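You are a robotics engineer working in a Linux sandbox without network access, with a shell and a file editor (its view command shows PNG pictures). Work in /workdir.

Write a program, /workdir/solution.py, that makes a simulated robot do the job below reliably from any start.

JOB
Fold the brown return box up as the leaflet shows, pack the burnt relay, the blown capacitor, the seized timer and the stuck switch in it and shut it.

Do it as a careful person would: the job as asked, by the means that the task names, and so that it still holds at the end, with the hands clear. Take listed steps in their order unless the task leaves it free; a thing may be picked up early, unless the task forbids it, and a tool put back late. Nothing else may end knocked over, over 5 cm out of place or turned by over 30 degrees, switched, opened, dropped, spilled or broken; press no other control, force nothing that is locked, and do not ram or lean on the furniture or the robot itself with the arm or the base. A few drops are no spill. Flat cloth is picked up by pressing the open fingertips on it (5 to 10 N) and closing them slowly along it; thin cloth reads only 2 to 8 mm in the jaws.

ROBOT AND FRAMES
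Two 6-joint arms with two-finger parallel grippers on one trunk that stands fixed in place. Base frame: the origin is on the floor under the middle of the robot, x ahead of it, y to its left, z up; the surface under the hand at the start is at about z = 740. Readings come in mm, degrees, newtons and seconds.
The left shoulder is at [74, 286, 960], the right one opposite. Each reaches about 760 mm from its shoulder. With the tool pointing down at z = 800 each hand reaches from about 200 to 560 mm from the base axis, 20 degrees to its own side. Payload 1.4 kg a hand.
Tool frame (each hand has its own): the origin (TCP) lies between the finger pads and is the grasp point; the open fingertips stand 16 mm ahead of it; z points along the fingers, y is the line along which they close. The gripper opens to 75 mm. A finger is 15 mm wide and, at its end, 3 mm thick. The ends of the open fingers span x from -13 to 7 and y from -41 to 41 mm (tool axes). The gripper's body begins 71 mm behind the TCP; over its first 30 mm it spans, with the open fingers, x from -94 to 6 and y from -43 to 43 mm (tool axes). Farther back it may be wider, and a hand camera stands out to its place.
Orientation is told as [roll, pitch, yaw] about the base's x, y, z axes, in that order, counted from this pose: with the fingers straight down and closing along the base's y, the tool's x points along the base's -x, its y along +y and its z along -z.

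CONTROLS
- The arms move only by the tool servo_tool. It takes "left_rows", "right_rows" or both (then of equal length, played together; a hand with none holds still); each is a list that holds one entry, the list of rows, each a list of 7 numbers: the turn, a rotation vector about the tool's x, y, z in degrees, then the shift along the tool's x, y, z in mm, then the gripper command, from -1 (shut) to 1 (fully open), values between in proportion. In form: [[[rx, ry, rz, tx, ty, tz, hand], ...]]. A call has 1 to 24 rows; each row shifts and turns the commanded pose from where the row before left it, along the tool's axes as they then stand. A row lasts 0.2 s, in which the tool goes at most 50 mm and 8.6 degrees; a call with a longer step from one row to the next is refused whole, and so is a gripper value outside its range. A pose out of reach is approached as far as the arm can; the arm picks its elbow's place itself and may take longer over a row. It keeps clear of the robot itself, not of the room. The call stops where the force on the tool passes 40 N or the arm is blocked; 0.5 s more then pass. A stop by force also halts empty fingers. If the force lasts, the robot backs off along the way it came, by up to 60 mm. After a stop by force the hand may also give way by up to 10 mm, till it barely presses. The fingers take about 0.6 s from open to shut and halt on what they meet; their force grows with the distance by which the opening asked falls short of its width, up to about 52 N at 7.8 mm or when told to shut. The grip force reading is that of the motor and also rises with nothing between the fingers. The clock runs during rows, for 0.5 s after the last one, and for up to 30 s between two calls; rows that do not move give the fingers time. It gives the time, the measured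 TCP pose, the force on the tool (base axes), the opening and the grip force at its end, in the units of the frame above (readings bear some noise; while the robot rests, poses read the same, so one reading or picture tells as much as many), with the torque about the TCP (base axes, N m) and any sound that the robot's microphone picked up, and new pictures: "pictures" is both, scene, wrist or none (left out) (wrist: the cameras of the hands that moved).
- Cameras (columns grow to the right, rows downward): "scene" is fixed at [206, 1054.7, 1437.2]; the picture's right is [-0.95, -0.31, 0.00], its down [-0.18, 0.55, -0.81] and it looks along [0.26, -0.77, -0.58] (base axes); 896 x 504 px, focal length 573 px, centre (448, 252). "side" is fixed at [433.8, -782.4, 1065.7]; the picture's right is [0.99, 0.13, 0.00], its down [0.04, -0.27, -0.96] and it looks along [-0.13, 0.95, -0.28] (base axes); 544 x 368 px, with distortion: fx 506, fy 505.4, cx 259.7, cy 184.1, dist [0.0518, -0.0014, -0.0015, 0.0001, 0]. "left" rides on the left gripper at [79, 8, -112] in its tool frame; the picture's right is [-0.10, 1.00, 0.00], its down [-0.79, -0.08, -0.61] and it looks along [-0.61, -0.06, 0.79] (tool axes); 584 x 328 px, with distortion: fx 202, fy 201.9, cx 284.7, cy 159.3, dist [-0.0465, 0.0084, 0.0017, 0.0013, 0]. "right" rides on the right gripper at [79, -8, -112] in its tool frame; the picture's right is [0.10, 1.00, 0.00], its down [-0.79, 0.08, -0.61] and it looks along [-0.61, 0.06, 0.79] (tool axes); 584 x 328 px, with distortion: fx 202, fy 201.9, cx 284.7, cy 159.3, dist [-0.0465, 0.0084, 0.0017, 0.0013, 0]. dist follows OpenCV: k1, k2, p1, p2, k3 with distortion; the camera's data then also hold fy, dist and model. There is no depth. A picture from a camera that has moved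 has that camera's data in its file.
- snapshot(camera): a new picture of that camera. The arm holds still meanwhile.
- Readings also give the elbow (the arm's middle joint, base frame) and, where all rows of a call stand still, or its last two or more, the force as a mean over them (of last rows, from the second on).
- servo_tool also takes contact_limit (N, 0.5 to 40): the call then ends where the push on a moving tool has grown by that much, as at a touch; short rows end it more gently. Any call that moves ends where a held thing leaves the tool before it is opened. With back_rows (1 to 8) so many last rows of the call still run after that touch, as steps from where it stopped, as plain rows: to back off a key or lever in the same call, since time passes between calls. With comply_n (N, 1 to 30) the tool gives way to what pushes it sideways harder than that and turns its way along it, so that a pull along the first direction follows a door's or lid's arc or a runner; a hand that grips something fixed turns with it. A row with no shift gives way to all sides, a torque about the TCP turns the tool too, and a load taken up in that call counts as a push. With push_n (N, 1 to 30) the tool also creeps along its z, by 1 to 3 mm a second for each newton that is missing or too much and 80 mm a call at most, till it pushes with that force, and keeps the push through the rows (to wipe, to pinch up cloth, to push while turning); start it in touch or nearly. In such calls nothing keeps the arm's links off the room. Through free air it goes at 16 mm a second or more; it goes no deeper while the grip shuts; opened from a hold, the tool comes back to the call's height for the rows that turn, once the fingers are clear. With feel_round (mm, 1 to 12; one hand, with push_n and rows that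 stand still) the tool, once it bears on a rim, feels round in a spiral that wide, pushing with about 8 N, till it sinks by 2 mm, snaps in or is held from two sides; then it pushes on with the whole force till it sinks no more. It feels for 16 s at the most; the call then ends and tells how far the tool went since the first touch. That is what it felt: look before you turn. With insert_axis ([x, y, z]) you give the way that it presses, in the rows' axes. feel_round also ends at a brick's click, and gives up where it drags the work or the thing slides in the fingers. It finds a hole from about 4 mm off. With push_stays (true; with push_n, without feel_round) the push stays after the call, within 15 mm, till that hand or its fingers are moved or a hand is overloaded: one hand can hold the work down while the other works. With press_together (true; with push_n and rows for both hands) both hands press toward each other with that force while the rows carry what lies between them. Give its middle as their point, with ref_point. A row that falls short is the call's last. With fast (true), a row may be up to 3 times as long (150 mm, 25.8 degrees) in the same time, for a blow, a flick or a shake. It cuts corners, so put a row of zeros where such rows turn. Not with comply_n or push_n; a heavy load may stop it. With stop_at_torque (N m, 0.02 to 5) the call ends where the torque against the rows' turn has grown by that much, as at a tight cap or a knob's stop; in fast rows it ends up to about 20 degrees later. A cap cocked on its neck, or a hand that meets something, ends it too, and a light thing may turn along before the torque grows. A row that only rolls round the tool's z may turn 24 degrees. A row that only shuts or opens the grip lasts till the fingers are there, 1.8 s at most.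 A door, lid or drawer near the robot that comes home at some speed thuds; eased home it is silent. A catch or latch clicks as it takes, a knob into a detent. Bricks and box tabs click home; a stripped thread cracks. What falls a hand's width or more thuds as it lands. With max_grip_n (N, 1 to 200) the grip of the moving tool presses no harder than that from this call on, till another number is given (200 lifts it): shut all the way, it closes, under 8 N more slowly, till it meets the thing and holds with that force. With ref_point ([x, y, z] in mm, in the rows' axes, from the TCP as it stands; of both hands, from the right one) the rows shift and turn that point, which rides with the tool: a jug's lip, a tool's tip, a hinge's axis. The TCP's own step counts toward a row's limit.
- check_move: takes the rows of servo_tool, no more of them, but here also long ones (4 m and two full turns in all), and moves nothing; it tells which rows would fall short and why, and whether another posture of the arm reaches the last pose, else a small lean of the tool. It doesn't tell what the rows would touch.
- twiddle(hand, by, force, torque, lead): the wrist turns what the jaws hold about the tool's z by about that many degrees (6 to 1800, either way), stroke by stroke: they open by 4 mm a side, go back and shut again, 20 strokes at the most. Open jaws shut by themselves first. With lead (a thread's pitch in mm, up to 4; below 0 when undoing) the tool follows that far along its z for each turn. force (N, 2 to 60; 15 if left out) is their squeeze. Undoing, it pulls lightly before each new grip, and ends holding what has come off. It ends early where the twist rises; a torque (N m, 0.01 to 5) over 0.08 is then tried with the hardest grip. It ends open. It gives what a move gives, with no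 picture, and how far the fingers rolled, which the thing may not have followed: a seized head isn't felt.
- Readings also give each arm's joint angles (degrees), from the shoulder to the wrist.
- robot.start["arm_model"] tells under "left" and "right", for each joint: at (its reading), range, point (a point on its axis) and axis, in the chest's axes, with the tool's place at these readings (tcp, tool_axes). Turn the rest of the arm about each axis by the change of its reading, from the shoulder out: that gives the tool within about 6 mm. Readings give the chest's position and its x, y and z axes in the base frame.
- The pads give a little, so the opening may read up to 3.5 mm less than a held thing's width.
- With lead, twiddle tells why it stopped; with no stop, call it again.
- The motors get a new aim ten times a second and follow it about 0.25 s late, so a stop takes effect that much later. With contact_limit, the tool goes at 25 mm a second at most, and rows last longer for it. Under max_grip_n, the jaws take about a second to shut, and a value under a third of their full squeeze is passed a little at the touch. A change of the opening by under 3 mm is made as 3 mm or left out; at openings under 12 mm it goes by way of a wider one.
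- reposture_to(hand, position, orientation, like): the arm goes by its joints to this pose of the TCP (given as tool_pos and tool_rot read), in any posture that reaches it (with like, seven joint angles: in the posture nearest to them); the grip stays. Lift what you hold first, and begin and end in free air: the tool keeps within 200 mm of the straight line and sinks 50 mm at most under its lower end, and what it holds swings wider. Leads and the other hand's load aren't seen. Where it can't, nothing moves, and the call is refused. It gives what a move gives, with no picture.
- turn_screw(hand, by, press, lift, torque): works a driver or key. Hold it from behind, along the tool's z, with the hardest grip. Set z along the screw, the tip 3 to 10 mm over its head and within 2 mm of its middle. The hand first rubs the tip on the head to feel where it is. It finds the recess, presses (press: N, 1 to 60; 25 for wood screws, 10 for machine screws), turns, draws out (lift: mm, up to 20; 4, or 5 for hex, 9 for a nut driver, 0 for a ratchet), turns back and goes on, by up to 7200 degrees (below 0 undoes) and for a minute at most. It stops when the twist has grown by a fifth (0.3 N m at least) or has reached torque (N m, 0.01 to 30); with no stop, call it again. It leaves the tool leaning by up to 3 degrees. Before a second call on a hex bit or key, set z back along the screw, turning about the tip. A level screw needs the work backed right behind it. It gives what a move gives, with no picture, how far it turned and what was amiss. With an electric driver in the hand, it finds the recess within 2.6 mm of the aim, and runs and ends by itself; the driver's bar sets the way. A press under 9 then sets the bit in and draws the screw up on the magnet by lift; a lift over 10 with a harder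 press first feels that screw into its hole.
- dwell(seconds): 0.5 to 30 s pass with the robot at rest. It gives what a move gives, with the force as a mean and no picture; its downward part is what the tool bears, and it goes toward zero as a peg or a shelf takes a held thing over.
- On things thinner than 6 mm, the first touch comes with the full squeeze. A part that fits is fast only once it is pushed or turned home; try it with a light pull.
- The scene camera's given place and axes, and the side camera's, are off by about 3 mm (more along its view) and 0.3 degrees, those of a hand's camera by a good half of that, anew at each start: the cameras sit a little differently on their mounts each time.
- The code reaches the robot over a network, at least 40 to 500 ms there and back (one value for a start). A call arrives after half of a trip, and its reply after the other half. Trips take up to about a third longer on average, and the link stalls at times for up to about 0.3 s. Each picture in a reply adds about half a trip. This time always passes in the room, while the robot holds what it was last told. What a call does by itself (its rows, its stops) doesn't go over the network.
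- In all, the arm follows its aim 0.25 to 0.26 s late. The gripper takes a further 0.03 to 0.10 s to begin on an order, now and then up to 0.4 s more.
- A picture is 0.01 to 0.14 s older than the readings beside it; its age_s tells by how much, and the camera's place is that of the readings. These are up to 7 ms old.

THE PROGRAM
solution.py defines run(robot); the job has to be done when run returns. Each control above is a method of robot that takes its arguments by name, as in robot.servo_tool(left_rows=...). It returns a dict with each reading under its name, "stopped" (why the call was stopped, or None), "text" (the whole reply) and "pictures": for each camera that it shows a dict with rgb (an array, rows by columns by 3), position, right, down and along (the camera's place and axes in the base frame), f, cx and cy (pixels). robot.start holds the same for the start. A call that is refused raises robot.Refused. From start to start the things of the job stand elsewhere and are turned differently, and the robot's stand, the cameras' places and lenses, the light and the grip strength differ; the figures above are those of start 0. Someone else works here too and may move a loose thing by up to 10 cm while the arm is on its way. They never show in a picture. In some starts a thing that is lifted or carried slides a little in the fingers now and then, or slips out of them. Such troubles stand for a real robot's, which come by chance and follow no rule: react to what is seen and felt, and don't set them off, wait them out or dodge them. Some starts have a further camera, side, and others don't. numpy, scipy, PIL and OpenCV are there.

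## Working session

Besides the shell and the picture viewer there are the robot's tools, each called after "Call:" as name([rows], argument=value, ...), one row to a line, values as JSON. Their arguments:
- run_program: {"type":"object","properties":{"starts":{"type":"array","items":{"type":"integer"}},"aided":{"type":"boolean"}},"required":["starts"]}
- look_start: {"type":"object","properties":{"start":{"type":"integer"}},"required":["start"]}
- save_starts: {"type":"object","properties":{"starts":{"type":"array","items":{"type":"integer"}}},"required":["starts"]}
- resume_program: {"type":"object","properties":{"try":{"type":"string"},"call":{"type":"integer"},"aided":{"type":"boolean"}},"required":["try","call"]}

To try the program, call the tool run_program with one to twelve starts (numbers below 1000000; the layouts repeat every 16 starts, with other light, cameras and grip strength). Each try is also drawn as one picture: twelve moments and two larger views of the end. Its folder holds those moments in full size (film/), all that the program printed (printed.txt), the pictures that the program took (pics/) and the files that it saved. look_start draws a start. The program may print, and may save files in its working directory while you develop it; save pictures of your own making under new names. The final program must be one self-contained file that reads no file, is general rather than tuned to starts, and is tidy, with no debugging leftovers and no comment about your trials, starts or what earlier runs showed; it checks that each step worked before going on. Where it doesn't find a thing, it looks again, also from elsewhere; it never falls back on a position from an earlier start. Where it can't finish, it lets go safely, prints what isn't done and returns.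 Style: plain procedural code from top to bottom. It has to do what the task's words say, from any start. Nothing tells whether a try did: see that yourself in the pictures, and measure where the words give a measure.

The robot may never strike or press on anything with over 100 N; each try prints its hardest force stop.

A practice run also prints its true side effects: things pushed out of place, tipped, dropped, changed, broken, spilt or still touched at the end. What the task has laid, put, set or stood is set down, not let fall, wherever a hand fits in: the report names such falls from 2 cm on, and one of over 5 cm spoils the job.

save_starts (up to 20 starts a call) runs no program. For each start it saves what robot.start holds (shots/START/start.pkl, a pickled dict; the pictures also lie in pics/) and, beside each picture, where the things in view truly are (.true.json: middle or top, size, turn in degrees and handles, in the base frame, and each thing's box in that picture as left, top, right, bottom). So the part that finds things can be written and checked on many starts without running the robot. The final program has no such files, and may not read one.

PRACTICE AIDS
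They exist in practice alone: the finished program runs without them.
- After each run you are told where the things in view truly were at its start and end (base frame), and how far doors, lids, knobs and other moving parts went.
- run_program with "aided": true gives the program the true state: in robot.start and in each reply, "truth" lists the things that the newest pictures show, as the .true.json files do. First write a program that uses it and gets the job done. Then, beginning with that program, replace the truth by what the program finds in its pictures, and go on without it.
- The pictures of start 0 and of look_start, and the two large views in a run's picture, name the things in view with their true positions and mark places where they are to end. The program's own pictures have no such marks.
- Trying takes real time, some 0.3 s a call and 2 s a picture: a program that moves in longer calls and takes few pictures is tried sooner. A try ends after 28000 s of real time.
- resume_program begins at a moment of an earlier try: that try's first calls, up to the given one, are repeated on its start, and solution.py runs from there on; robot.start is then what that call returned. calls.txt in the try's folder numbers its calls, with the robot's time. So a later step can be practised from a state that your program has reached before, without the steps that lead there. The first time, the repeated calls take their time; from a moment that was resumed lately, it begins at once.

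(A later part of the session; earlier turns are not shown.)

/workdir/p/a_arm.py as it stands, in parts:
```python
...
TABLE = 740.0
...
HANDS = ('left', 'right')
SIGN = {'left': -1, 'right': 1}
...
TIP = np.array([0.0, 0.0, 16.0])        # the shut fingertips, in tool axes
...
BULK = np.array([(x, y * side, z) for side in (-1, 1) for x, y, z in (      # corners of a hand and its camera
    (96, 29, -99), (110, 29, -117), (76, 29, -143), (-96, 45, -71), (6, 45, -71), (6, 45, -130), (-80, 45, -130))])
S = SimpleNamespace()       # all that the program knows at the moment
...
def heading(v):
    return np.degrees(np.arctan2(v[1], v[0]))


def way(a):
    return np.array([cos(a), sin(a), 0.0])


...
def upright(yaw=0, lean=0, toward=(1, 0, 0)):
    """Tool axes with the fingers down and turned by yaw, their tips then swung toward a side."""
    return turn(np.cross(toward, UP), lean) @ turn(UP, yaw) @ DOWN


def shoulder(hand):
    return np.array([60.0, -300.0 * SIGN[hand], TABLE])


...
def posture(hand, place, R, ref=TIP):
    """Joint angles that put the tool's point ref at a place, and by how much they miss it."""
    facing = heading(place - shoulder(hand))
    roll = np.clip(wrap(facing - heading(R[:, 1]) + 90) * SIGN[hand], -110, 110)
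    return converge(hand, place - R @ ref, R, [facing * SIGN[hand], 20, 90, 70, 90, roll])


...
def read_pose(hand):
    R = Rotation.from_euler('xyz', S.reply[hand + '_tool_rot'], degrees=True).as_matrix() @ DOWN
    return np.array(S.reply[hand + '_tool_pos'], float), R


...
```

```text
truly, at the end (base frame, mm): brown return box middle [379.0, -170.0, 741.0], turned -4.0 degrees; burnt relay middle [418.0, -201.0, 753.0], turned 176.0 degrees; brown return box inside top [379.0, -168.0, 743.0], turned -4.0 degrees; blown capacitor middle [417.0, -141.0, 753.0], turned 177.0 degrees; seized timer middle [352.0, -142.0, 753.0], turned -105.0 degrees; stuck switch middle [343.0, -135.0, 774.0], turned -4.0 degrees; brown return box left front ear middle [311.0, -244.0, 767.0], turned to 89.6 degrees (shut 90.0, open 0.0); brown return box wall top middle [373.0, -248.0, 791.0], turned to 76.0 degrees (shut 90.0, open 0.0); brown return box front wall middle [373.0, -251.0, 766.0], turned to 89.6 degrees (shut 90.0, open 0.0); brown return box inner wall middle [373.0, -244.0, 768.0], turned to 102.9 degrees (shut 90.0, open 0.0); brown return box left side middle [287.0, -163.0, 766.0], turned to 88.9 degrees (shut 90.0, open 0.0); brown return box right front ear middle [436.0, -252.0, 767.0], turned to 89.9 degrees (shut 90.0, open 0.0); brown return box left back ear middle [320.0, -86.0, 767.0], turned to 86.5 degrees (shut 90.0, open 0.0); brown return box right side middle [471.0, -176.0, 766.0], turned to 88.4 degrees (shut 90.0, open 0.0); brown return box lid flap middle [396.0, 79.0, 874.0], turned to 55.6 degrees (shut 90.0, open 0.0); leaflet middle [577.0, 613.0, 873.0], turned -79.0 degrees
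truly, parts that move: brown return box right side turns from 90 (shut) to 0 (open) degrees: 0 at the start, 0 to 161.4 on the way, 88.4 at the end; brown return box right front ear turns from 90 (shut) to 0 (open) degrees: -0 at the start, -78.9 to 172 on the way, 89.9 at the end; brown return box right back ear turns from 90 (shut) to 0 (open) degrees: 0 at the start, -78.9 to 167.9 on the way, 86.8 at the end; brown return box front wall turns from 90 (shut) to 0 (open) degrees: -0 at the start, -0 to 90.6 on the way, 89.6 at the end; brown return box back wall turns from 90 (shut) to 0 (open) degrees: -0 at the start, -0 to 90.5 on the way, 32.1 at the end; brown return box wall top turns from 90 (shut) to 0 (open) degrees: -0 at the start, -0.1 to 98.1 on the way, 76 at the end; brown return box right lid wing turns from 90 (shut) to 0 (open) degrees: 0 at the start, 0 to 101.5 on the way, 53.8 at the end; brown return box inner wall turns from 90 (shut) to 0 (open) degrees: -0 at the start, -0.1 to 110.3 on the way, 102.9 at the end
Trouble when trying to clear the table: the box has been moved.
Trouble when trying to bend the back wall: the back wall did not bend.
Trouble when trying to bend the back wall: the back wall did not bend.
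Trouble when trying to pack the parts: the box was lost from sight.
Trouble when trying to pack the parts: only 3 of the parts are in the box.
Trouble when trying to pack the parts: the box was lost from sight.
Not done: pack the parts, shut the lid.
0:0/0s 1:0/157s 2:71/110s 3:133/73s 4:168/60s 5:202/57s 6:235/35s 7:250/35s 8:265/35s 9:280/35s 10:295/113s 11:344/83s 12:385/48s 13:411/25s 14:425/52s 15:450/23s 16:461/408s FAILED  real 5417

start 167: the program ran to its end; ended at 77 s after 42 calls; force stops 0; side effects: none; picture: runs/059_start167/film.png
truly, at the start (base frame, mm): brown return box middle [387.0, 219.0, 741.0], turned -3.0 degrees; burnt relay middle [337.0, -135.0, 750.0], turned -179.0 degrees; brown return box inside top [387.0, 220.0, 743.0], turned -3.0 degrees; blown capacitor middle [487.0, -4.0, 750.0], turned 29.0 degrees; seized timer middle [271.0, 2.0, 751.0], turned 177.0 degrees; stuck switch middle [182.0, 100.0, 750.0], turned -120.0 degrees; brown return box left side middle [271.0, 225.0, 741.0], turned to 0.0 degrees (shut 90.0, open 0.0); brown return box left back ear middle [277.0, 331.0, 741.0], turned to 0.0 degrees (shut 90.0, open 0.0); brown return box back wall middle [393.0, 325.0, 741.0], turned to -0.0 degrees (shut 90.0, open 0.0); brown return box inner wall middle [377.0, 57.0, 741.0], turned to 0.0 degrees (shut 90.0, open 0.0); brown return box left front ear middle [265.0, 118.0, 741.0], turned to -0.0 degrees (shut 90.0, open 0.0); brown return box front wall middle [380.0, 113.0, 741.0], turned to -0.0 degrees (shut 90.0, open 0.0); brown return box wall top middle [379.0, 85.0, 741.0], turned to -0.0 degrees (shut 90.0, open 0.0); brown return box left lid wing middle [293.0, 435.0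, 741.0], turned to 0.0 degrees (shut 90.0, open 0.0); brown return box right side middle [503.0, 212.0, 741.0], turned to 0.0 degrees (shut 90.0, open 0.0); brown return box lid middle [399.0, 426.0, 741.0], turned to 0.0 degrees (shut 90.0, open 0.0)
truly, at the end (base frame, mm): brown return box middle [387.0, 219.0, 741.0], turned -3.0 degrees; burnt relay middle [623.0, -336.0, 750.0], turned -174.0 degrees; brown return box inside top [387.0, 220.0, 743.0], turned -3.0 degrees; blown capacitor middle [619.0, -264.0, 750.0], turned 7.0 degrees; seized timer middle [183.0, 7.0, 751.0], turned 178.0 degrees; stuck switch middle [182.0, 100.0, 750.0], turned -120.0 degrees; brown return box left front ear middle [265.0, 118.0, 741.0], turned to -0.0 degrees (shut 90.0, open 0.0); brown return box left side middle [271.0, 225.0, 741.0], turned to 0.0 degrees (shut 90.0, open 0.0); brown return box front wall middle [380.0, 113.0, 741.0], turned to -0.0 degrees (shut 90.0, open 0.0); brown return box wall top middle [379.0, 85.0, 741.0], turned to -0.0 degrees (shut 90.0, open 0.0); brown return box inner wall middle [377.0, 57.0, 741.0], turned to 0.0 degrees (shut 90.0, open 0.0); brown return box left back ear middle [277.0, 331.0, 741.0], turned to 0.0 degrees (shut 90.0, open 0.0); brown return box back wall middle [393.0, 325.0, 741.0], turned to -0.0 degrees (shut 90.0, open 0.0); brown return box right front ear middle [496.0, 105.0, 741.0], turned to -0.0 degrees (shut 90.0, open 0.0); brown return box left lid wing middle [293.0, 435.0, 741.0], turned to 0.0 degrees (shut 90.0, open 0.0); brown return box right side middle [503.0, 212.0, 741.0], turned to 0.0 degrees (shut 90.0, open 0.0)
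truly, parts that move: brown return box left side turns from 90 (shut) to 0 (open) degrees: 0 at the start, 0 to 0 on the way, 0 at the end; brown return box left back ear turns from 90 (shut) to 0 (open) degrees: 0 at the start, 0 to 0 on the way, 0 at the end; brown return box back wall turns from 90 (shut) to 0 (open) degrees: -0 at the start, -0 to -0 on the way, -0 at the end; brown return box inner wall turns from 90 (shut) to 0 (open) degrees: 0 at the start, 0 to 0 on the way, 0 at the end; brown return box left front ear turns from 90 (shut) to 0 (open) degrees: -0 at the start, -0 to -0 on the way, -0 at the end; brown return box front wall turns from 90 (shut) to 0 (open) degrees: -0 at the start, -0 to -0 on the way, -0 at the end; brown return box wall top turns from 90 (shut) to 0 (open) degrees: -0 at the start, -0 to -0 on the way, -0 at the end; brown return box left lid wing turns from 90 (shut) to 0 (open) degrees: 0 at the start, 0 to 0 on the way, 0 at the end
Trouble when trying to clear the table: the seized timer is out of reach.
Trouble when trying to clear the table: the left hand was stopped on its way.
Trouble when trying to clear the table: the left hand was stopped on its way.
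The hands could not be drawn back: the left hand was stopped on its way.
Not done: clear the table, bend the left side, bend the right side, raise the left side, raise the right side,
0:0/0s 1:0/75s FAILED  real 289

start 169: the program ran to its end; ended at 1262 s after 651 calls; force stops 0; side effects: none; picture: runs/059_start169/film.png
truly, at the start (base frame, mm): brown return box middle [347.0, 311.0, 741.0], turned -97.0 degrees; burnt relay middle [203.0, 123.0, 750.0], turned 79.0 degrees; brown return box inside top [349.0, 311.0, 743.0], turned -97.0 degrees; blown capacitor middle [440.0, -155.0, 750.0], turned -32.0 degrees; seized timer middle [348.0, 54.0, 751.0], turned 68.0 degrees; stuck switch middle [312.0, -45.0, 750.0], turned 175.0 degrees; brown return box right side middle [332.0, 196.0, 741.0], turned to 0.0 degrees (shut 90.0, open 0.0); brown return box front wall middle [242.0, 325.0, 741.0], turned to -0.0 degrees (shut 90.0, open 0.0); brown return box right front ear middle [225.0, 210.0, 741.0], turned to -0.0 degrees (shut 90.0, open 0.0); brown return box wall top middle [214.0, 329.0, 741.0], turned to -0.0 degrees (shut 90.0, open 0.0); brown return box back wall middle [452.0, 297.0, 741.0], turned to -0.0 degrees (shut 90.0, open 0.0); brown return box right back ear middle [437.0, 183.0, 741.0], turned to 0.0 degrees (shut 90.0, open 0.0); brown return box inner wall middle [187.0, 332.0, 741.0], turned to 0.0 degrees (shut 90.0, open 0.0); brown return box left side middle [362.0, 426.0, 741.0], turned to 0.0 degrees (shut 90.0, open 0.0); brown return box left front ear middle [255.0, 440.0, 741.0], turned to -0.0 degrees (shut 90.0, open 0.0); brown return box left back ear middle [467.0, 413.0, 741.0],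 turned to 0.0 degrees (shut 90.0, open 0.0)
truly, at the end (base frame, mm): brown return box middle [347.0, 311.0, 741.0], turned -97.0 degrees; burnt relay middle [203.0, 123.0, 750.0], turned 79.0 degrees; brown return box inside top [349.0, 311.0, 743.0], turned -97.0 degrees; blown capacitor middle [440.0, -155.0, 750.0], turned -32.0 degrees; seized timer middle [348.0, 54.0, 751.0], turned 68.0 degrees; stuck switch middle [312.0, -45.0, 750.0], turned 175.0 degrees; brown return box left front ear middle [255.0, 440.0, 741.0], turned to -0.0 degrees (shut 90.0, open 0.0); brown return box inner wall middle [187.0, 332.0, 741.0], turned to 0.0 degrees (shut 90.0, open 0.0); brown return box wall top middle [214.0, 329.0, 741.0], turned to -0.0 degrees (shut 90.0, open 0.0); brown return box front wall middle [242.0, 325.0, 741.0], turned to -0.0 degrees (shut 90.0, open 0.0); brown return box left side middle [362.0, 426.0, 741.0], turned to 0.0 degrees (shut 90.0, open 0.0); brown return box right front ear middle [225.0, 210.0, 741.0], turned to -0.0 degrees (shut 90.0, open 0.0); brown return box left back ear middle [467.0, 413.0, 741.0], turned to 0.0 degrees (shut 90.0, open 0.0); brown return box right side middle [332.0, 196.0, 741.0], turned to 0.0 degrees (shut 90.0, open 0.0); brown return box back wall middle [452.0, 297.0, 741.0], turned to -0.0 degrees (shut 90.0, open 0.0); brown return box right back ear middle [437.0, 183.0, 741.0], turned to 0.0 degrees (shut 90.0, open 0.0)
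truly, parts that move: brown return box right side turns from 90 (shut) to 0 (open) degrees: 0 at the start, 0 to 0 on the way, 0 at the end; brown return box front wall turns from 90 (shut) to 0 (open) degrees: -0 at the start, -0 to -0 on the way, -0 at the end; brown return box right front ear turns from 90 (shut) to 0 (open) degrees: -0 at the start, -0 to -0 on the way, -0 at the end; brown return box wall top turns from 90 (shut) to 0 (open) degrees: -0 at the start, -0 to -0 on the way, -0 at the end; brown return box back wall turns from 90 (shut) to 0 (open) degrees: -0 at the start, -0 to -0 on the way, -0 at the end; brown return box right back ear turns from 90 (shut) to 0 (open) degrees: 0 at the start, 0 to 0 on the way, 0 at the end; brown return box inner wall turns from 90 (shut) to 0 (open) degrees: 0 at the start, 0 to 0 on the way, 0 at the end; brown return box left side turns from 90 (shut) to 0 (open) degrees: 0 at the start, 0 to 0 on the way, 0 at the end
Trouble when trying to clear the table: only 0 of the parts were found.
Trouble when trying to clear the table: only 0 of the parts were found.
Trouble when trying to clear the table: only 0 of the parts were found.
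Not done: clear the table, bend the left side, bend the right side, raise the left side, raise the right side,
0:0/0s 1:0/1258s FAILED  real 3994

start 170: the program ran to its end; ended at 934 s after 487 calls; force stops 0; side effects: none; picture: runs/059_start170/film.png
truly, at the start (base frame, mm): brown return box middle [404.0, 145.0, 741.0], turned -76.0 degrees; burnt relay middle [551.0, -207.0, 750.0], turned -131.0 degrees; brown return box inside top [405.0, 145.0, 743.0], turned -76.0 degrees; blown capacitor middle [293.0, -161.0, 750.0], turned 160.0 degrees; seized timer middle [460.0, -104.0, 751.0], turned -51.0 degrees; stuck switch middle [608.0, -135.0, 750.0], turned 171.0 degrees; brown return box front wall middle [300.0, 119.0, 741.0], turned to -0.0 degrees (shut 90.0, open 0.0); brown return box wall top middle [273.0, 113.0, 741.0], turned to -0.0 degrees (shut 90.0, open 0.0); brown return box inner wall middle [247.0, 106.0, 741.0], turned to -0.0 degrees (shut 90.0, open 0.0); brown return box left front ear middle [272.0, 232.0, 741.0], turned to -0.0 degrees (shut 90.0, open 0.0); brown return box right front ear middle [327.0, 6.0, 741.0], turned to -0.0 degrees (shut 90.0, open 0.0); brown return box left side middle [376.0, 257.0, 741.0], turned to 0.0 degrees (shut 90.0, open 0.0); brown return box right side middle [431.0, 32.0, 741.0], turned to 0.0 degrees (shut 90.0, open 0.0); brown return box back wall middle [507.0, 170.0, 741.0], turned to -0.0 degrees (shut 90.0, open 0.0); brown return box left back ear middle [479.0, 282.0, 741.0], turned to 0.0 degrees (shut 90.0, open 0.0); brown return box right back ear middle [534.0, 57.0, 741.0], turned to 0.0 degrees (shut 90.0, open 0.0)
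truly, at the end (base frame, mm): brown return box middle [292.0, -56.0, 741.0], turned -86.0 degrees; burnt relay middle [603.0, -261.0, 750.0], turned -180.0 degrees; brown return box inside top [293.0, -56.0, 743.0], turned -86.0 degrees; blown capacitor middle [550.0, -262.0, 750.0], turned -176.0 degrees; seized timer middle [624.0, -329.0, 751.0], turned 2.0 degrees; stuck switch middle [531.0, -332.0, 750.0], turned -179.0 degrees; brown return box right side middle [298.0, -147.0, 766.0], turned to 91.6 degrees (shut 90.0, open 0.0); brown return box right front ear middle [218.0, -123.0, 765.0], turned to 89.6 degrees (shut 90.0, open 0.0); brown return box right back ear middle [376.0, -114.0, 765.0], turned to 86.8 degrees (shut 90.0, open 0.0); brown return box wall top middle [213.0, -61.0, 791.0], turned to 90.5 degrees (shut 90.0, open 0.0); brown return box front wall middle [210.0, -62.0, 766.0], turned to 89.4 degrees (shut 90.0, open 0.0); brown return box inner wall middle [217.0, -61.0, 766.0], turned to 88.7 degrees (shut 90.0, open 0.0); brown return box right lid wing middle [501.0, -141.0, 787.0], turned to 50.9 degrees (shut 90.0, open 0.0); brown return box left side middle [286.0, 35.0, 766.0], turned to 91.5 degrees (shut 90.0, open 0.0); brown return box left front ear middle [209.0, 0.0, 765.0], turned to 89.6 degrees (shut 90.0, open 0.0); brown return box back wall middle [397.0, -49.0, 748.0], turned to 14.6 degrees (shut 90.0, open 0.0)
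truly, parts that move: brown return box front wall turns from 90 (shut) to 0 (open) degrees: -0 at the start, -1.2 to 90.9 on the way, 89.4 at the end; brown return box wall top turns from 90 (shut) to 0 (open) degrees: -0 at the start, -0.1 to 98 on the way, 90.5 at the end; brown return box inner wall turns from 90 (shut) to 0 (open) degrees: -0 at the start, -0.1 to 106.4 on the way, 88.7 at the end; brown return box left front ear turns from 90 (shut) to 0 (open) degrees: -0 at the start, -78.9 to 172 on the way, 89.6 at the end; brown return box right front ear turns from 90 (shut) to 0 (open) degrees: -0 at the start, -38 to 172 on the way, 89.6 at the end; brown return box left side turns from 90 (shut) to 0 (open) degrees: 0 at the start, 0 to 161.8 on the way, 91.5 at the end; brown return box right side turns from 90 (shut) to 0 (open) degrees: 0 at the start, 0 to 150.1 on the way, 91.6 at the end; brown return box back wall turns from 90 (shut) to 0 (open) degrees: -0 at the start, -0 to 53 on the way, 14.6 at the end
Trouble when trying to fold the flap: the box is not to be seen.
Trouble when trying to fold the flap: the box is not to be seen.
Trouble when trying to fold the flap: the box has been moved.
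Not done: fold the flap, raise the back wall, pack the parts, shut the lid.
0:0/0s 1:0/236s 2:124/101s 3:188/23s 4:201/27s 5:220/52s 6:254/33s 7:269/36s 8:285/31s 9:300/33s 10:315/106s 11:365/13s 12:373/44s 13:396/50s 14:428/146s FAILED  real 4185

start 173: the program ran to its end; ended at 380 s after 209 calls; force stops 0; side effects: none; picture: runs/059_start173/film.png
truly, at the start (base frame, mm): brown return box middle [308.0, 142.0, 741.0], turned -97.0 degrees; burnt relay middle [357.0, -78.0, 750.0], turned -112.0 degrees; brown return box inside top [310.0, 142.0, 743.0], turned -97.0 degrees; blown capacitor middle [322.0, -308.0, 750.0], turned 19.0 degrees; seized timer middle [426.0, -158.0, 751.0], turned 77.0 degrees; stuck switch middle [455.0, -299.0, 750.0], turned 106.0 degrees; brown return box right side middle [293.0, 27.0, 741.0], turned to 0.0 degrees (shut 90.0, open 0.0); brown return box right front ear middle [187.0, 41.0, 741.0], turned to -0.0 degrees (shut 90.0, open 0.0); brown return box front wall middle [203.0, 156.0, 741.0], turned to -0.0 degrees (shut 90.0, open 0.0); brown return box right back ear middle [398.0, 14.0, 741.0], turned to 0.0 degrees (shut 90.0, open 0.0); brown return box wall top middle [175.0, 159.0, 741.0], turned to -0.0 degrees (shut 90.0, open 0.0); brown return box back wall middle [413.0, 129.0, 741.0], turned to -0.0 degrees (shut 90.0, open 0.0); brown return box inner wall middle [148.0, 163.0, 741.0], turned to -0.0 degrees (shut 90.0, open 0.0); brown return box left side middle [323.0, 258.0, 741.0], turned to 0.0 degrees (shut 90.0, open 0.0); brown return box left front ear middle [216.0, 271.0, 741.0], turned to -0.0 degrees (shut 90.0, open 0.0); brown return box right lid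 wing middle [503.0, 11.0, 741.0], turned to 0.0 degrees (shut 90.0, open 0.0)
truly, at the end (base frame, mm): brown return box middle [391.0, 7.0, 741.0], turned -97.0 degrees; burnt relay middle [615.0, -331.0, 750.0], turned 177.0 degrees; brown return box inside top [393.0, 7.0, 743.0], turned -97.0 degrees; blown capacitor middle [547.0, -263.0, 750.0], turned 86.0 degrees; seized timer middle [621.0, -260.0, 751.0], turned -5.0 degrees; stuck switch middle [560.0, -333.0, 750.0], turned -3.0 degrees; brown return box left side middle [402.0, 103.0, 766.0], turned to 77.6 degrees (shut 90.0, open 0.0); brown return box front wall middle [286.0, 19.0, 742.0], turned to 0.3 degrees (shut 90.0, open 0.0); brown return box left front ear middle [297.0, 121.0, 764.0], turned to -11.1 degrees (shut 90.0, open 0.0); brown return box wall top middle [258.0, 23.0, 742.0], turned to -0.1 degrees (shut 90.0, open 0.0); brown return box inner wall middle [231.0, 26.0, 742.0], turned to -0.1 degrees (shut 90.0, open 0.0); brown return box left back ear middle [508.0, 96.0, 764.0], turned to -11.1 degrees (shut 90.0, open 0.0); brown return box back wall middle [497.0, -5.0, 742.0], turned to 0.9 degrees (shut 90.0, open 0.0); brown return box right side middle [378.0, -107.0, 748.0], turned to 15.7 degrees (shut 90.0, open 0.0); brown return box right front ear middle [271.0, -95.0, 748.0], turned to 0.1 degrees (shut 90.0, open 0.0); brown return box right back ear middle [483.0, -119.0, 749.0], turned to 1.0 degrees (shut 90.0, open 0.0)
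truly, parts that move: brown return box right side turns from 90 (shut) to 0 (open) degrees: 0 at the start, 0 to 48.3 on the way, 15.7 at the end; brown return box right front ear turns from 90 (shut) to 0 (open) degrees: -0 at the start, -0.1 to 0.1 on the way, 0.1 at the end; brown return box front wall turns from 90 (shut) to 0 (open) degrees: -0 at the start, -0 to 2.4 on the way, 0.3 at the end; brown return box right back ear turns from 90 (shut) to 0 (open) degrees: 0 at the start, -0.1 to 1.1 on the way, 1 at the end; brown return box wall top turns from 90 (shut) to 0 (open) degrees: -0 at the start, -0.1 to -0 on the way, -0.1 at the end; brown return box back wall turns from 90 (shut) to 0 (open) degrees: -0 at the start, -0 to 17.9 on the way, 0.9 at the end; brown return box inner wall turns from 90 (shut) to 0 (open) degrees: -0 at the start, -0.1 to -0 on the way, -0.1 at the end; brown return box left side turns from 90 (shut) to 0 (open) degrees: 0 at the start, 0 to 145.9 on the way, 77.6 at the end
Trouble when trying to raise the left side: the left side does not stand.
Trouble when trying to raise the left side: the left hand was stopped on its way.
Trouble when trying to raise the left side: the left hand was stopped on its way.
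The hands could not be drawn back: the left hand was stopped on its way.
Not done: raise the left side, raise the right side, fold in the right front ear, fold in the left front ear, 
0:0/8s 1:3/153s 2:74/104s 3:138/23s 4:151/90s FAILED  real 1522

start 174: the program ran to its end; ended at 833 s after 419 calls; force stops 0; side effects: none; picture: runs/059_start174/film.png
truly, at the start (base frame, mm): brown return box middle [396.0, 243.0, 741.0], turned -81.0 degrees; burnt relay middle [622.0, 31.0, 750.0], turned 99.0 degrees; brown return box inside top [398.0, 243.0, 743.0], turned -81.0 degrees; blown capacitor middle [410.0, 16.0, 750.0], turned -32.0 degrees; seized timer middle [524.0, 38.0, 751.0], turned 2.0 degrees; stuck switch middle [453.0, -51.0, 750.0], turned 3.0 degrees; brown return box wall top middle [264.0, 221.0, 741.0], turned to -0.0 degrees (shut 90.0, open 0.0); brown return box front wall middle [292.0, 226.0, 741.0], turned to -0.0 degrees (shut 90.0, open 0.0); brown return box inner wall middle [237.0, 217.0, 741.0], turned to 0.0 degrees (shut 90.0, open 0.0); brown return box right front ear middle [309.0, 111.0, 741.0], turned to -0.0 degrees (shut 90.0, open 0.0); brown return box left front ear middle [272.0, 340.0, 741.0], turned to -0.0 degrees (shut 90.0, open 0.0); brown return box right side middle [415.0, 128.0, 741.0], turned to 0.0 degrees (shut 90.0, open 0.0); brown return box left side middle [378.0, 358.0, 741.0], turned to 0.0 degrees (shut 90.0, open 0.0); brown return box back wall middle [501.0, 260.0, 741.0], turned to -0.0 degrees (shut 90.0, open 0.0); brown return box right back ear middle [520.0, 146.0, 741.0], turned to 0.0 degrees (shut 90.0, open 0.0); brown return box left back ear middle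 [482.0, 375.0, 741.0], turned to 0.0 degrees (shut 90.0, open 0.0)
truly, at the end (base frame, mm): brown return box middle [380.0, -163.0, 741.0], turned -2.0 degrees; burnt relay middle [541.0, -260.0, 750.0], turned -1.0 degrees; brown return box inside top [381.0, -162.0, 743.0], turned -2.0 degrees; blown capacitor middle [613.0, -334.0, 750.0], turned -2.0 degrees; seized timer middle [540.0, -333.0, 751.0], turned 0.0 degrees; stuck switch middle [619.0, -263.0, 750.0], turned -1.0 degrees; brown return box left front ear middle [316.0, -240.0, 766.0], turned to 89.6 degrees (shut 90.0, open 0.0); brown return box wall top middle [378.0, -242.0, 791.0], turned to 88.8 degrees (shut 90.0, open 0.0); brown return box front wall middle [378.0, -245.0, 766.0], turned to 89.4 degrees (shut 90.0, open 0.0); brown return box inner wall middle [378.0, -238.0, 767.0], turned to 90.4 degrees (shut 90.0, open 0.0); brown return box left side middle [289.0, -160.0, 766.0], turned to 90.2 degrees (shut 90.0, open 0.0); brown return box right front ear middle [440.0, -244.0, 766.0], turned to 89.6 degrees (shut 90.0, open 0.0); brown return box lid flap middle [389.0, 93.0, 871.0], turned to 41.9 degrees (shut 90.0, open 0.0); brown return box left back ear middle [319.0, -83.0, 766.0], turned to 89.2 degrees (shut 90.0, open 0.0); brown return box right side middle [472.0, -166.0, 766.0], turned to 89.7 degrees (shut 90.0, open 0.0); brown return box left lid wing middle [287.0, 22.0, 823.0], turned to 49.0 degrees (shut 90.0, open 0.0)
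truly, parts that move: brown return box wall top turns from 90 (shut) to 0 (open) degrees: -0 at the start, -0.1 to 98.2 on the way, 88.8 at the end; brown return box front wall turns from 90 (shut) to 0 (open) degrees: -0 at the start, -0 to 90.6 on the way, 89.4 at the end; brown return box inner wall turns from 90 (shut) to 0 (open) degrees: 0 at the start, -0.1 to 101.8 on the way, 90.4 at the end; brown return box right front ear turns from 90 (shut) to 0 (open) degrees: -0 at the start, -78.9 to 172 on the way, 89.6 at the end; brown return box left front ear turns from 90 (shut) to 0 (open) degrees: -0 at the start, -78.9 to 172 on the way, 89.6 at the end; brown return box right side turns from 90 (shut) to 0 (open) degrees: 0 at the start, 0 to 161.5 on the way, 89.7 at the end; brown return box left side turns from 90 (shut) to 0 (open) degrees: 0 at the start, 0 to 161.6 on the way, 90.2 at the end; brown return box back wall turns from 90 (shut) to 0 (open) degrees: -0 at the start, -0 to 90.5 on the way, 32.9 at the end
Trouble when trying to raise the back wall: the box was lost from sight.
Trouble when trying to raise the back wall: the box was lost from sight.
Trouble when trying to raise the back wall: the box was lost from sight.
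Not done: raise the back wall, pack the parts, shut the lid.
0:0/0s 1:0/183s 2:81/101s 3:142/20s 4:153/28s 5:172/53s 6:205/33s 7:220/31s 8:235/32s 9:250/32s 10:265/100s 11:313/12s 12:321/42s 13:344/23s 14:358/45s 15:383/96s FAILED  real 4152

start 175: the program ran to its end; ended at 924 s after 420 calls; force stops 0; side effects: none; picture: runs/059_start175/film.png
truly, at the start (base frame, mm): brown return box middle [451.0, 243.0, 741.0], turned -77.0 degrees; burnt relay middle [502.0, -34.0, 750.0], turned 93.0 degrees; brown return box inside top [453.0, 244.0, 743.0], turned -77.0 degrees; blown capacitor middle [693.0, 48.0, 750.0], turned 150.0 degrees; seized timer middle [594.0, -156.0, 751.0], turned -165.0 degrees; stuck switch middle [411.0, -137.0, 750.0], turned -16.0 degrees; brown return box wall top middle [320.0, 214.0, 741.0], turned to -0.0 degrees (shut 90.0, open 0.0); brown return box front wall middle [348.0, 220.0, 741.0], turned to -0.0 degrees (shut 90.0, open 0.0); brown return box inner wall middle [294.0, 208.0, 741.0], turned to -0.0 degrees (shut 90.0, open 0.0); brown return box right front ear middle [372.0, 107.0, 741.0], turned to -0.0 degrees (shut 90.0, open 0.0); brown return box left front ear middle [321.0, 333.0, 741.0], turned to -0.0 degrees (shut 90.0, open 0.0); brown return box right side middle [477.0, 130.0, 741.0], turned to 0.0 degrees (shut 90.0, open 0.0); brown return box left side middle [426.0, 357.0, 741.0], turned to 0.0 degrees (shut 90.0, open 0.0); brown return box back wall middle [555.0, 267.0, 741.0], turned to -0.0 degrees (shut 90.0, open 0.0); brown return box right back ear middle [580.0, 154.0, 741.0], turned to 0.0 degrees (shut 90.0, open 0.0); brown return box left back ear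 middle [529.0, 380.0, 741.0], turned to 0.0 degrees (shut 90.0, open 0.0)
truly, at the end (base frame, mm): brown return box middle [309.0, -32.0, 741.0], turned -90.0 degrees; burnt relay middle [617.0, -260.0, 750.0], turned 1.0 degrees; brown return box inside top [311.0, -32.0, 743.0], turned -90.0 degrees; blown capacitor middle [544.0, -334.0, 750.0], turned 91.0 degrees; seized timer middle [552.0, -262.0, 751.0], turned 180.0 degrees; stuck switch middle [628.0, -334.0, 750.0], turned 0.0 degrees; brown return box right side middle [309.0, -124.0, 766.0], turned to 90.2 degrees (shut 90.0, open 0.0); brown return box right front ear middle [231.0, -95.0, 766.0], turned to 89.6 degrees (shut 90.0, open 0.0); brown return box right back ear middle [396.0, -98.0, 766.0], turned to 71.9 degrees (shut 90.0, open 0.0); brown return box wall top middle [231.0, -33.0, 791.0], turned to 88.2 degrees (shut 90.0, open 0.0); brown return box left side middle [309.0, 59.0, 766.0], turned to 90.0 degrees (shut 90.0, open 0.0); brown return box front wall middle [227.0, -33.0, 766.0], turned to 89.4 degrees (shut 90.0, open 0.0); brown return box inner wall middle [234.0, -33.0, 767.0], turned to 91.0 degrees (shut 90.0, open 0.0); brown return box left front ear middle [231.0, 30.0, 766.0], turned to 89.6 degrees (shut 90.0, open 0.0)
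truly, parts that move: brown return box wall top turns from 90 (shut) to 0 (open) degrees: -0 at the start, -0.1 to 98.8 on the way, 88.2 at the end; brown return box front wall turns from 90 (shut) to 0 (open) degrees: -0 at the start, -0.1 to 90.6 on the way, 89.4 at the end; brown return box inner wall turns from 90 (shut) to 0 (open) degrees: -0 at the start, -0.1 to 102.6 on the way, 91 at the end; brown return box right front ear turns from 90 (shut) to 0 (open) degrees: -0 at the start, -41.6 to 168.2 on the way, 89.6 at the end; brown return box left front ear turns from 90 (shut) to 0 (open) degrees: -0 at the start, -78.7 to 172 on the way, 89.6 at the end; brown return box right side turns from 90 (shut) to 0 (open) degrees: 0 at the start, 0 to 151.4 on the way, 90.2 at the end; brown return box left side turns from 90 (shut) to 0 (open) degrees: 0 at the start, 0 to 161.2 on the way, 90 at the end; brown return box back wall turns from 90 (shut) to 0 (open) degrees: -0 at the start, -0 to 17 on the way, 0.3 at the end
Trouble when trying to fold the front wall: the box was lost from sight.
Trouble when trying to fold the left wing: the box was lost from sight.
Trouble when trying to fold the left wing: the box was lost from sight.
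Trouble when trying to fold the left wing: the box was lost from sight.
Not done: fold the left wing, fold the flap, raise the back wall, pack the parts, shut the lid.
0:0/0s 1:0/200s 2:86/110s 3:147/24s 4:160/80s 5:202/30s 6:219/40s 7:236/44s 8:254/35s 9:269/36s 10:284/153s 11:348/16s 12:358/49s 13:380/107s FAILED  real 4200
```

```bash
cd /workdir; grep -h LIFTS runs/059*/log.txt; ./lg 059_start160 44 70 all | cut -c1-260 | head -24; grep -h -A0 '!!' runs/059_start1{60,40,64,67}/log.txt | cut -c1-330 | sort | uniq -c | sort -rn | head -12
```

```text
LIFTS (16, 0, 6) r231:4 (5, 7, 6) r232:4 (5, -7, 6) r232:4 (-5, 0, 6) r202:0 (5, 0, 6) r231:4 (16, 7, 6) r232:4 (28, 0, 6) r231:4 (5, 0, 10) r229:4 
LIFTS (16, 0, 6) r228:4 (5, 7, 6) r232:4 (5, -7, 6) r228:4 (-5, 0, 6) r212:0 (5, 0, 6) r228:4 (16, 7, 6) r228:4 (28, 0, 6) r229:1 (5, 0, 10) r226:4 
LIFTS (16, 0, 6) r231:4 (5, 7, 6) r230:4 (5, -7, 6) r229:4 (-5, 0, 6) r212:0 (5, 0, 6) r229:4 (16, 7, 6) r232:4 (28, 0, 6) r234:4 (5, 0, 10) r227:4 
LIFTS (16, 0, 6) r227:4 (5, 7, 6) r227:4 (5, -7, 6) r228:4 (-5, 0, 6) r200:0 (5, 0, 6) r227:4 (16, 7, 6) r228:4 (28, 0, 6) r228:4 (5, 0, 10) r225:4 
LIFTS (16, 0, 6) r229:4 (5, 7, 6) r229:4 (5, -7, 6) r229:4 (-5, 0, 6) r198:0 (5, 0, 6) r228:4 (16, 7, 6) r230:4 (28, 0, 6) r230:0 (5, 0, 10) r227:4 
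LIFTS (16, 0, 6) r230:4 (5, 7, 6) r230:4 (5, -7, 6) r230:4 (-5, 0, 6) r200:0 (5, 0, 6) r229:4 (16, 7, 6) r230:4 (28, 0, 6) r230:0 (5, 0, 10) r227:4 
44 go R(204,-145,94) e(2,-1,0) F(-1,1,0) o75
PARTS swi(204,-93,64) | TRUE rel(618,-333,750,3,0) cap(545,-334,750,-177,0) tim(618,-260,751,3,0) swi(207,-96,750,-111,0)
46 go R(206,-145,93) e(6,5,47) F(-1,0,0) o75
!! ["right hand out of reach, : row 1 (row 1: the arm would meet the robot's body; short by 2.0 mm and 3.0 degrees)"]
47 go R(206,-145,93) e(6,5,47) F(0,1,0) o75
!! ["right hand out of reach, : row 1 (row 1: the arm would meet the robot's body; short by 4.0 mm and 6.0 degrees)"]
##### Trouble when trying to clear the table: the right hand was stopped on its way.
48 go R(531,-151,190) e(1,2,0) F(1,1,1) o59
49 s:  box(341,112,741,4) | LOCATE scene True  box(338,117,740,3) 
50 go_both L(-9,73,211) e(0,0,1) F(-1,-2,-1) o75 R(251,58,210) e(0,0,0) F(2,-4,-1) o75
54 go L(-310,-107,190) e(0,-1,1) F(-1,0,1)
SPOTS (543,-331) (613,-344) (626,-238) | TRUE rel(618,-333,750,3,0) cap(545,-334,750,-177,0) tim(618,-260,751,3,0) swi(207,-96,750,-111,0)
55 go_both L(-223,-17,209) e(1,-1,-1) F(0,-1,-2) o75 R(456,-50,209) e(1,3,0) F(0,3,2) o75
59 go L(-310,-106,192) e(-1,0,2) F(0,1,1)
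SPOTS (207,-89) (543,-328) (609,-329) (606,-273) | TRUE rel(618,-333,750,3,0) cap(545,-334,750,-177,0) tim(618,-260,751,3,0) swi(207,-96,750,-111,0)
60 go R(197,-141,96) e(-2,1,2) F(1,-1,0) o75
PARTS swi(204,-94,67) | TRUE rel(618,-333,750,3,0) cap(545,-334,750,-177,0) tim(618,-260,751,3,0) swi(207,-96,750,-111,0)
62 go R(199,-144,89) e(-6,2,44) F(3,-2,0) o75
!! ["right hand out of reach, : row 1 (row 1: the arm would meet the robot's body; short by 11.0 mm and 4.0 degrees)"]
63 go R(200,-143,88) e(-5,3,43) F(0,0,1) o75
!! ["right hand out of reach, : row 1 (row 1: the arm would meet the robot's body; short by 22.0 mm and 8.0 degrees)"]
##### Trouble when trying to clear the table: the right hand was stopped on its way.
64 go R(527,-150,191) e(-2,3,1) F(1,0,0) o55
##### Not done: clear the table, bend the left side, bend the right side, raise the left side, raise the right side, fold in the right front ear, fold in the left front ear, fold in the right back ear
     47 --
      3       !! ["right hand out of reach, approached as far as the arm can: row 5 (row 5: the arm would meet the robot's body; short by 7.0 mm and 7.0 degrees)"]
      2       !! ["right hand out of reach, approached as far as the arm can: row 5 (row 5: the arm would meet the robot's body; short by 5.0 mm and 7.0 degrees)"]
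      2       !! ["right hand out of reach, approached as far as the arm can: row 4 (row 4: the arm would meet the robot's body; short by 6.0 mm and 5.0 degrees)"]
      2       !! ["right hand out of reach, approached as far as the arm can: row 1 (row 1: the arm would meet the robot's body; short by 7.0 mm and 6.0 degrees)"]
      2       !! ["right hand out of reach, approached as far as the arm can: row 1 (row 1: the arm would meet the robot's body; short by 6.0 mm and 6.0 degrees)"]
      2       !! ["right hand out of reach, approached as far as the arm can: row 1 (row 1: the arm would meet the robot's body; short by 15.0 mm and 4.0 degrees)"]
      2       !! ["left hand out of reach, approached as far as the arm can: row 1 (row 1: the arm would meet the robot's body; short by 28.0 mm and 0.0 degrees)"]
      1       !! ["right hand out of reach, approached as far as the arm can: row 9 (row 9: the arm would meet the robot's body; short by 10.0 mm and 2.0 degrees)"]
      1       !! ["right hand out of reach, approached as far as the arm can: row 8 (row 8: the arm would meet the robot's body; short by 13.0 mm and 4.0 degrees)"]
      1       !! ["right hand out of reach, approached as far as the arm can: row 7 (row 7: the arm would meet the robot's body; short by 10.0 mm and 0.0 degrees)"]
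      1       !! ["right hand out of reach, approached as far as the arm can: row 5 (row 5: the arm would meet the robot's body; short by 5.0 mm and 5.0 degrees)"]
```

```bash
cd /workdir && ls runs/059_start160 | tr '\n' ' ' | cut -c1-400; echo; sed -n 46,48p runs/059_start160/calls.txt | cut -c1-400; grep -n -i "beam\|body" NOTES* 2>/dev/null | head; grep -B1 -h "robot's body" runs/059_start1*/log.txt | grep -v '!!' | grep -v '^--' | awk '{print $3}' | sort | uniq -c; ./lg 059_start167 20 45 all | cut -c1-200 | head -40
```

```text
calls.txt film film.png log.txt pics printed.txt shot003.pkl shot005.pkl shot013.pkl shot015.pkl shot023.pkl shot028.pkl shot030.pkl shot032.pkl shot040.pkl shot041.pkl shot042.pkl shot045.pkl shot049.pkl shot051.pkl shot052.pkl shot053.pkl shot056.pkl shot057.pkl shot058.pkl shot061.pkl solution.py state00.pkl state01.pkl 

46 92.2 s servo_tool
47 93.0 s servo_tool
48 96.9 s servo_tool
      6 draw_into_reach>go
      4 inspect>go
    185 park_parts>take_part
      6 rest>go
     22 take_part>go
20 go R(119,-230,91) e(0,0,-3) F(0,-1,0) o75
PARTS cap(486,-0,29) | TRUE rel(623,-336,750,-174,0) cap(487,-4,750,29,0) tim(183,7,751,178,0) swi(182,100,750,-120,0)
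22 go R(125,-210,49) e(2,1,5) F(0,0,1) o75
PARTS cap(485,2,23) | TRUE rel(623,-336,750,-174,0) cap(487,-4,750,29,0) tim(183,7,751,178,0) swi(182,100,750,-120,0)
24 take_part R(121,-210,3) e(0,0,8) F(-1,-3,4) o60
25 grip R(124,-207,3) e(3,4,8) F(0,1,2) o34
26 carry R(120,-211,36) e(-3,-1,-7) F(-1,-1,-1) o34
27 carry R(272,-468,31) e(0,-2,2) F(1,0,1) o34
28 put_down R(276,-466,1) e(3,-1,10) F(1,0,2) o34
29 release R(275,-468,57) e(-1,-2,-4) F(1,1,-1) o50
30 go R(-147,-119,98) e(35,-1,4) F(0,-1,0) o75
!! ["right hand out of reach, : row 21 (row 21: the arm would meet the robot's body; short by 7.0 mm and 1.0 degrees)", "stopped in row 22 (right hand): the arm was blocked (arm near the robot's body)
31 go R(-161,-118,96) e(20,0,3) F(0,1,0) o75
!! ["right hand out of reach, : row 1 (row 1: the arm would meet the robot's body; short by 16.0 mm and 2.0 degrees)"]
PARTS swi(179,108,56) | TRUE rel(623,-336,750,-174,0) cap(619,-264,750,7,0) tim(183,7,751,178,0) swi(182,100,750,-120,0)
33 go R(-46,-595,197) e(3,2,1) F(3,-1,1) o75
34 go R(-122,-648,191) e(3,0,3) F(0,0,0) o57
35 go L(-194,-123,55) e(-2,1,1) F(-1,0,0)
PARTS | TRUE rel(623,-336,750,-174,0) cap(619,-264,750,7,0) tim(183,7,751,178,0) swi(182,100,750,-120,0)
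37 go L(-204,-107,96) e(-29,-297,-93) F(1,-2,-1)
!! ["left hand out of reach, : row 2 (row 2: the arm would meet the robot's body; short by 18.0 mm and 0.0 degrees)"]
38 go L(-205,-107,96) e(-30,-297,-92) F(0,-2,0)
!! ["left hand out of reach, : row 1 (row 1: the arm would meet the robot's body; short by 29.0 mm and 0.0 degrees)"]
##### Trouble when trying to clear the table: the left hand was stopped on its way.
39 go L(-205,-107,96) e(-30,-297,-92) F(1,-1,0)
!! ["left hand out of reach, : row 1 (row 1: the arm would meet the robot's body; short by 27.0 mm and 0.0 degrees)"]
40 go L(-205,-107,96) e(-30,-297,-92) F(0,-1,0)
!! ["left hand out of reach, : row 1 (row 1: the arm would meet the robot's body; short by 28.0 mm and 0.0 degrees)"]
##### Trouble when trying to clear the table: the left hand was stopped on its way.
41 go L(-205,-107,96) e(-30,-297,-92) F(1,-1,0)
!! ["left hand out of reach, : row 1 (row 1: the arm would meet the robot's body; short by 28.0 mm and 0.0 degrees)"]
42 go L(-205,-107,96) e(-30,-297,-92) F(0,-1,-1)
!! ["left hand out of reach, : row 1 (row 1: the arm would meet the robot's body; short by 26.0 mm and 0.0 degrees)"]
##### The hands could not be drawn back: the left hand was stopped on its way.
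##### Not done: clear the table, bend the left side, bend the right side, raise the left side, raise the right side, fold in the right front ear, fold in the left front ear, fold in the right back ear
##### 0:0/0s 1:0/75s FAILED  real 289
```

View /workdir/start0/pics/000_side.png

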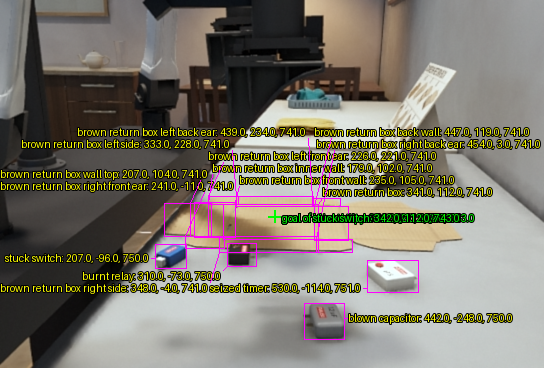

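```bash
cd /workdir && cat p/a_arm.py > solution.py && cat >> solution.py <<'E'

import pickle
def run(robot):
    S.robot, S.reply = robot, robot.start
    rng = np.random.default_rng(int(robot.start['left_tool_pos'][0] * 10))
    out = []
    while len(out) < 330:
        hand = HANDS[len(out) % 2]
        y = -SIGN[hand] * rng.uniform(-170, 330)
        z = TABLE + rng.choice([3, 3, 20, 45, 65, 95, 130, 170, 210])
        place = np.array([330, y, z])
        facing = heading(np.array([230, y, z]) - shoulder(hand))
        R = upright(facing + rng.choice([0, 0, 1, 1, 1]) * rng.uniform(-115, 115), rng.uniform(0, 42), way(rng.uniform(0, 360)))
        ok = True
        for x in (330, 260, 200):
            q, miss = posture(hand, np.array([x, y, z]), R)
            ok &= miss < 0.5
        if not ok or (place + (BULK - TIP) @ R.T)[:, 2].min() < TABLE + 8:
            continue
        p, Q = read_pose(hand)
        rows = []
        for tcp in [place + [20, 0, 80] - R @ TIP] + [place - [9 * k, 0, 0] - R @ TIP for k in range(23)]:
            rows.append([float(v) for v in (*np.degrees(Rotation.from_matrix(Q.T @ R).as_rotvec()), *(Q.T @ (tcp - p)), 1)])
            p, Q = tcp, R
        try:
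            text = robot.check_move(**{hand + '_rows': [rows]})['text']
        except robot.Refused as e:
            text = 'REFUSED ' + str(e)
        out.append((hand, place, R, text))
    pickle.dump(out, open('probe.pkl', 'wb'))
E
```

```text
(no output)
```

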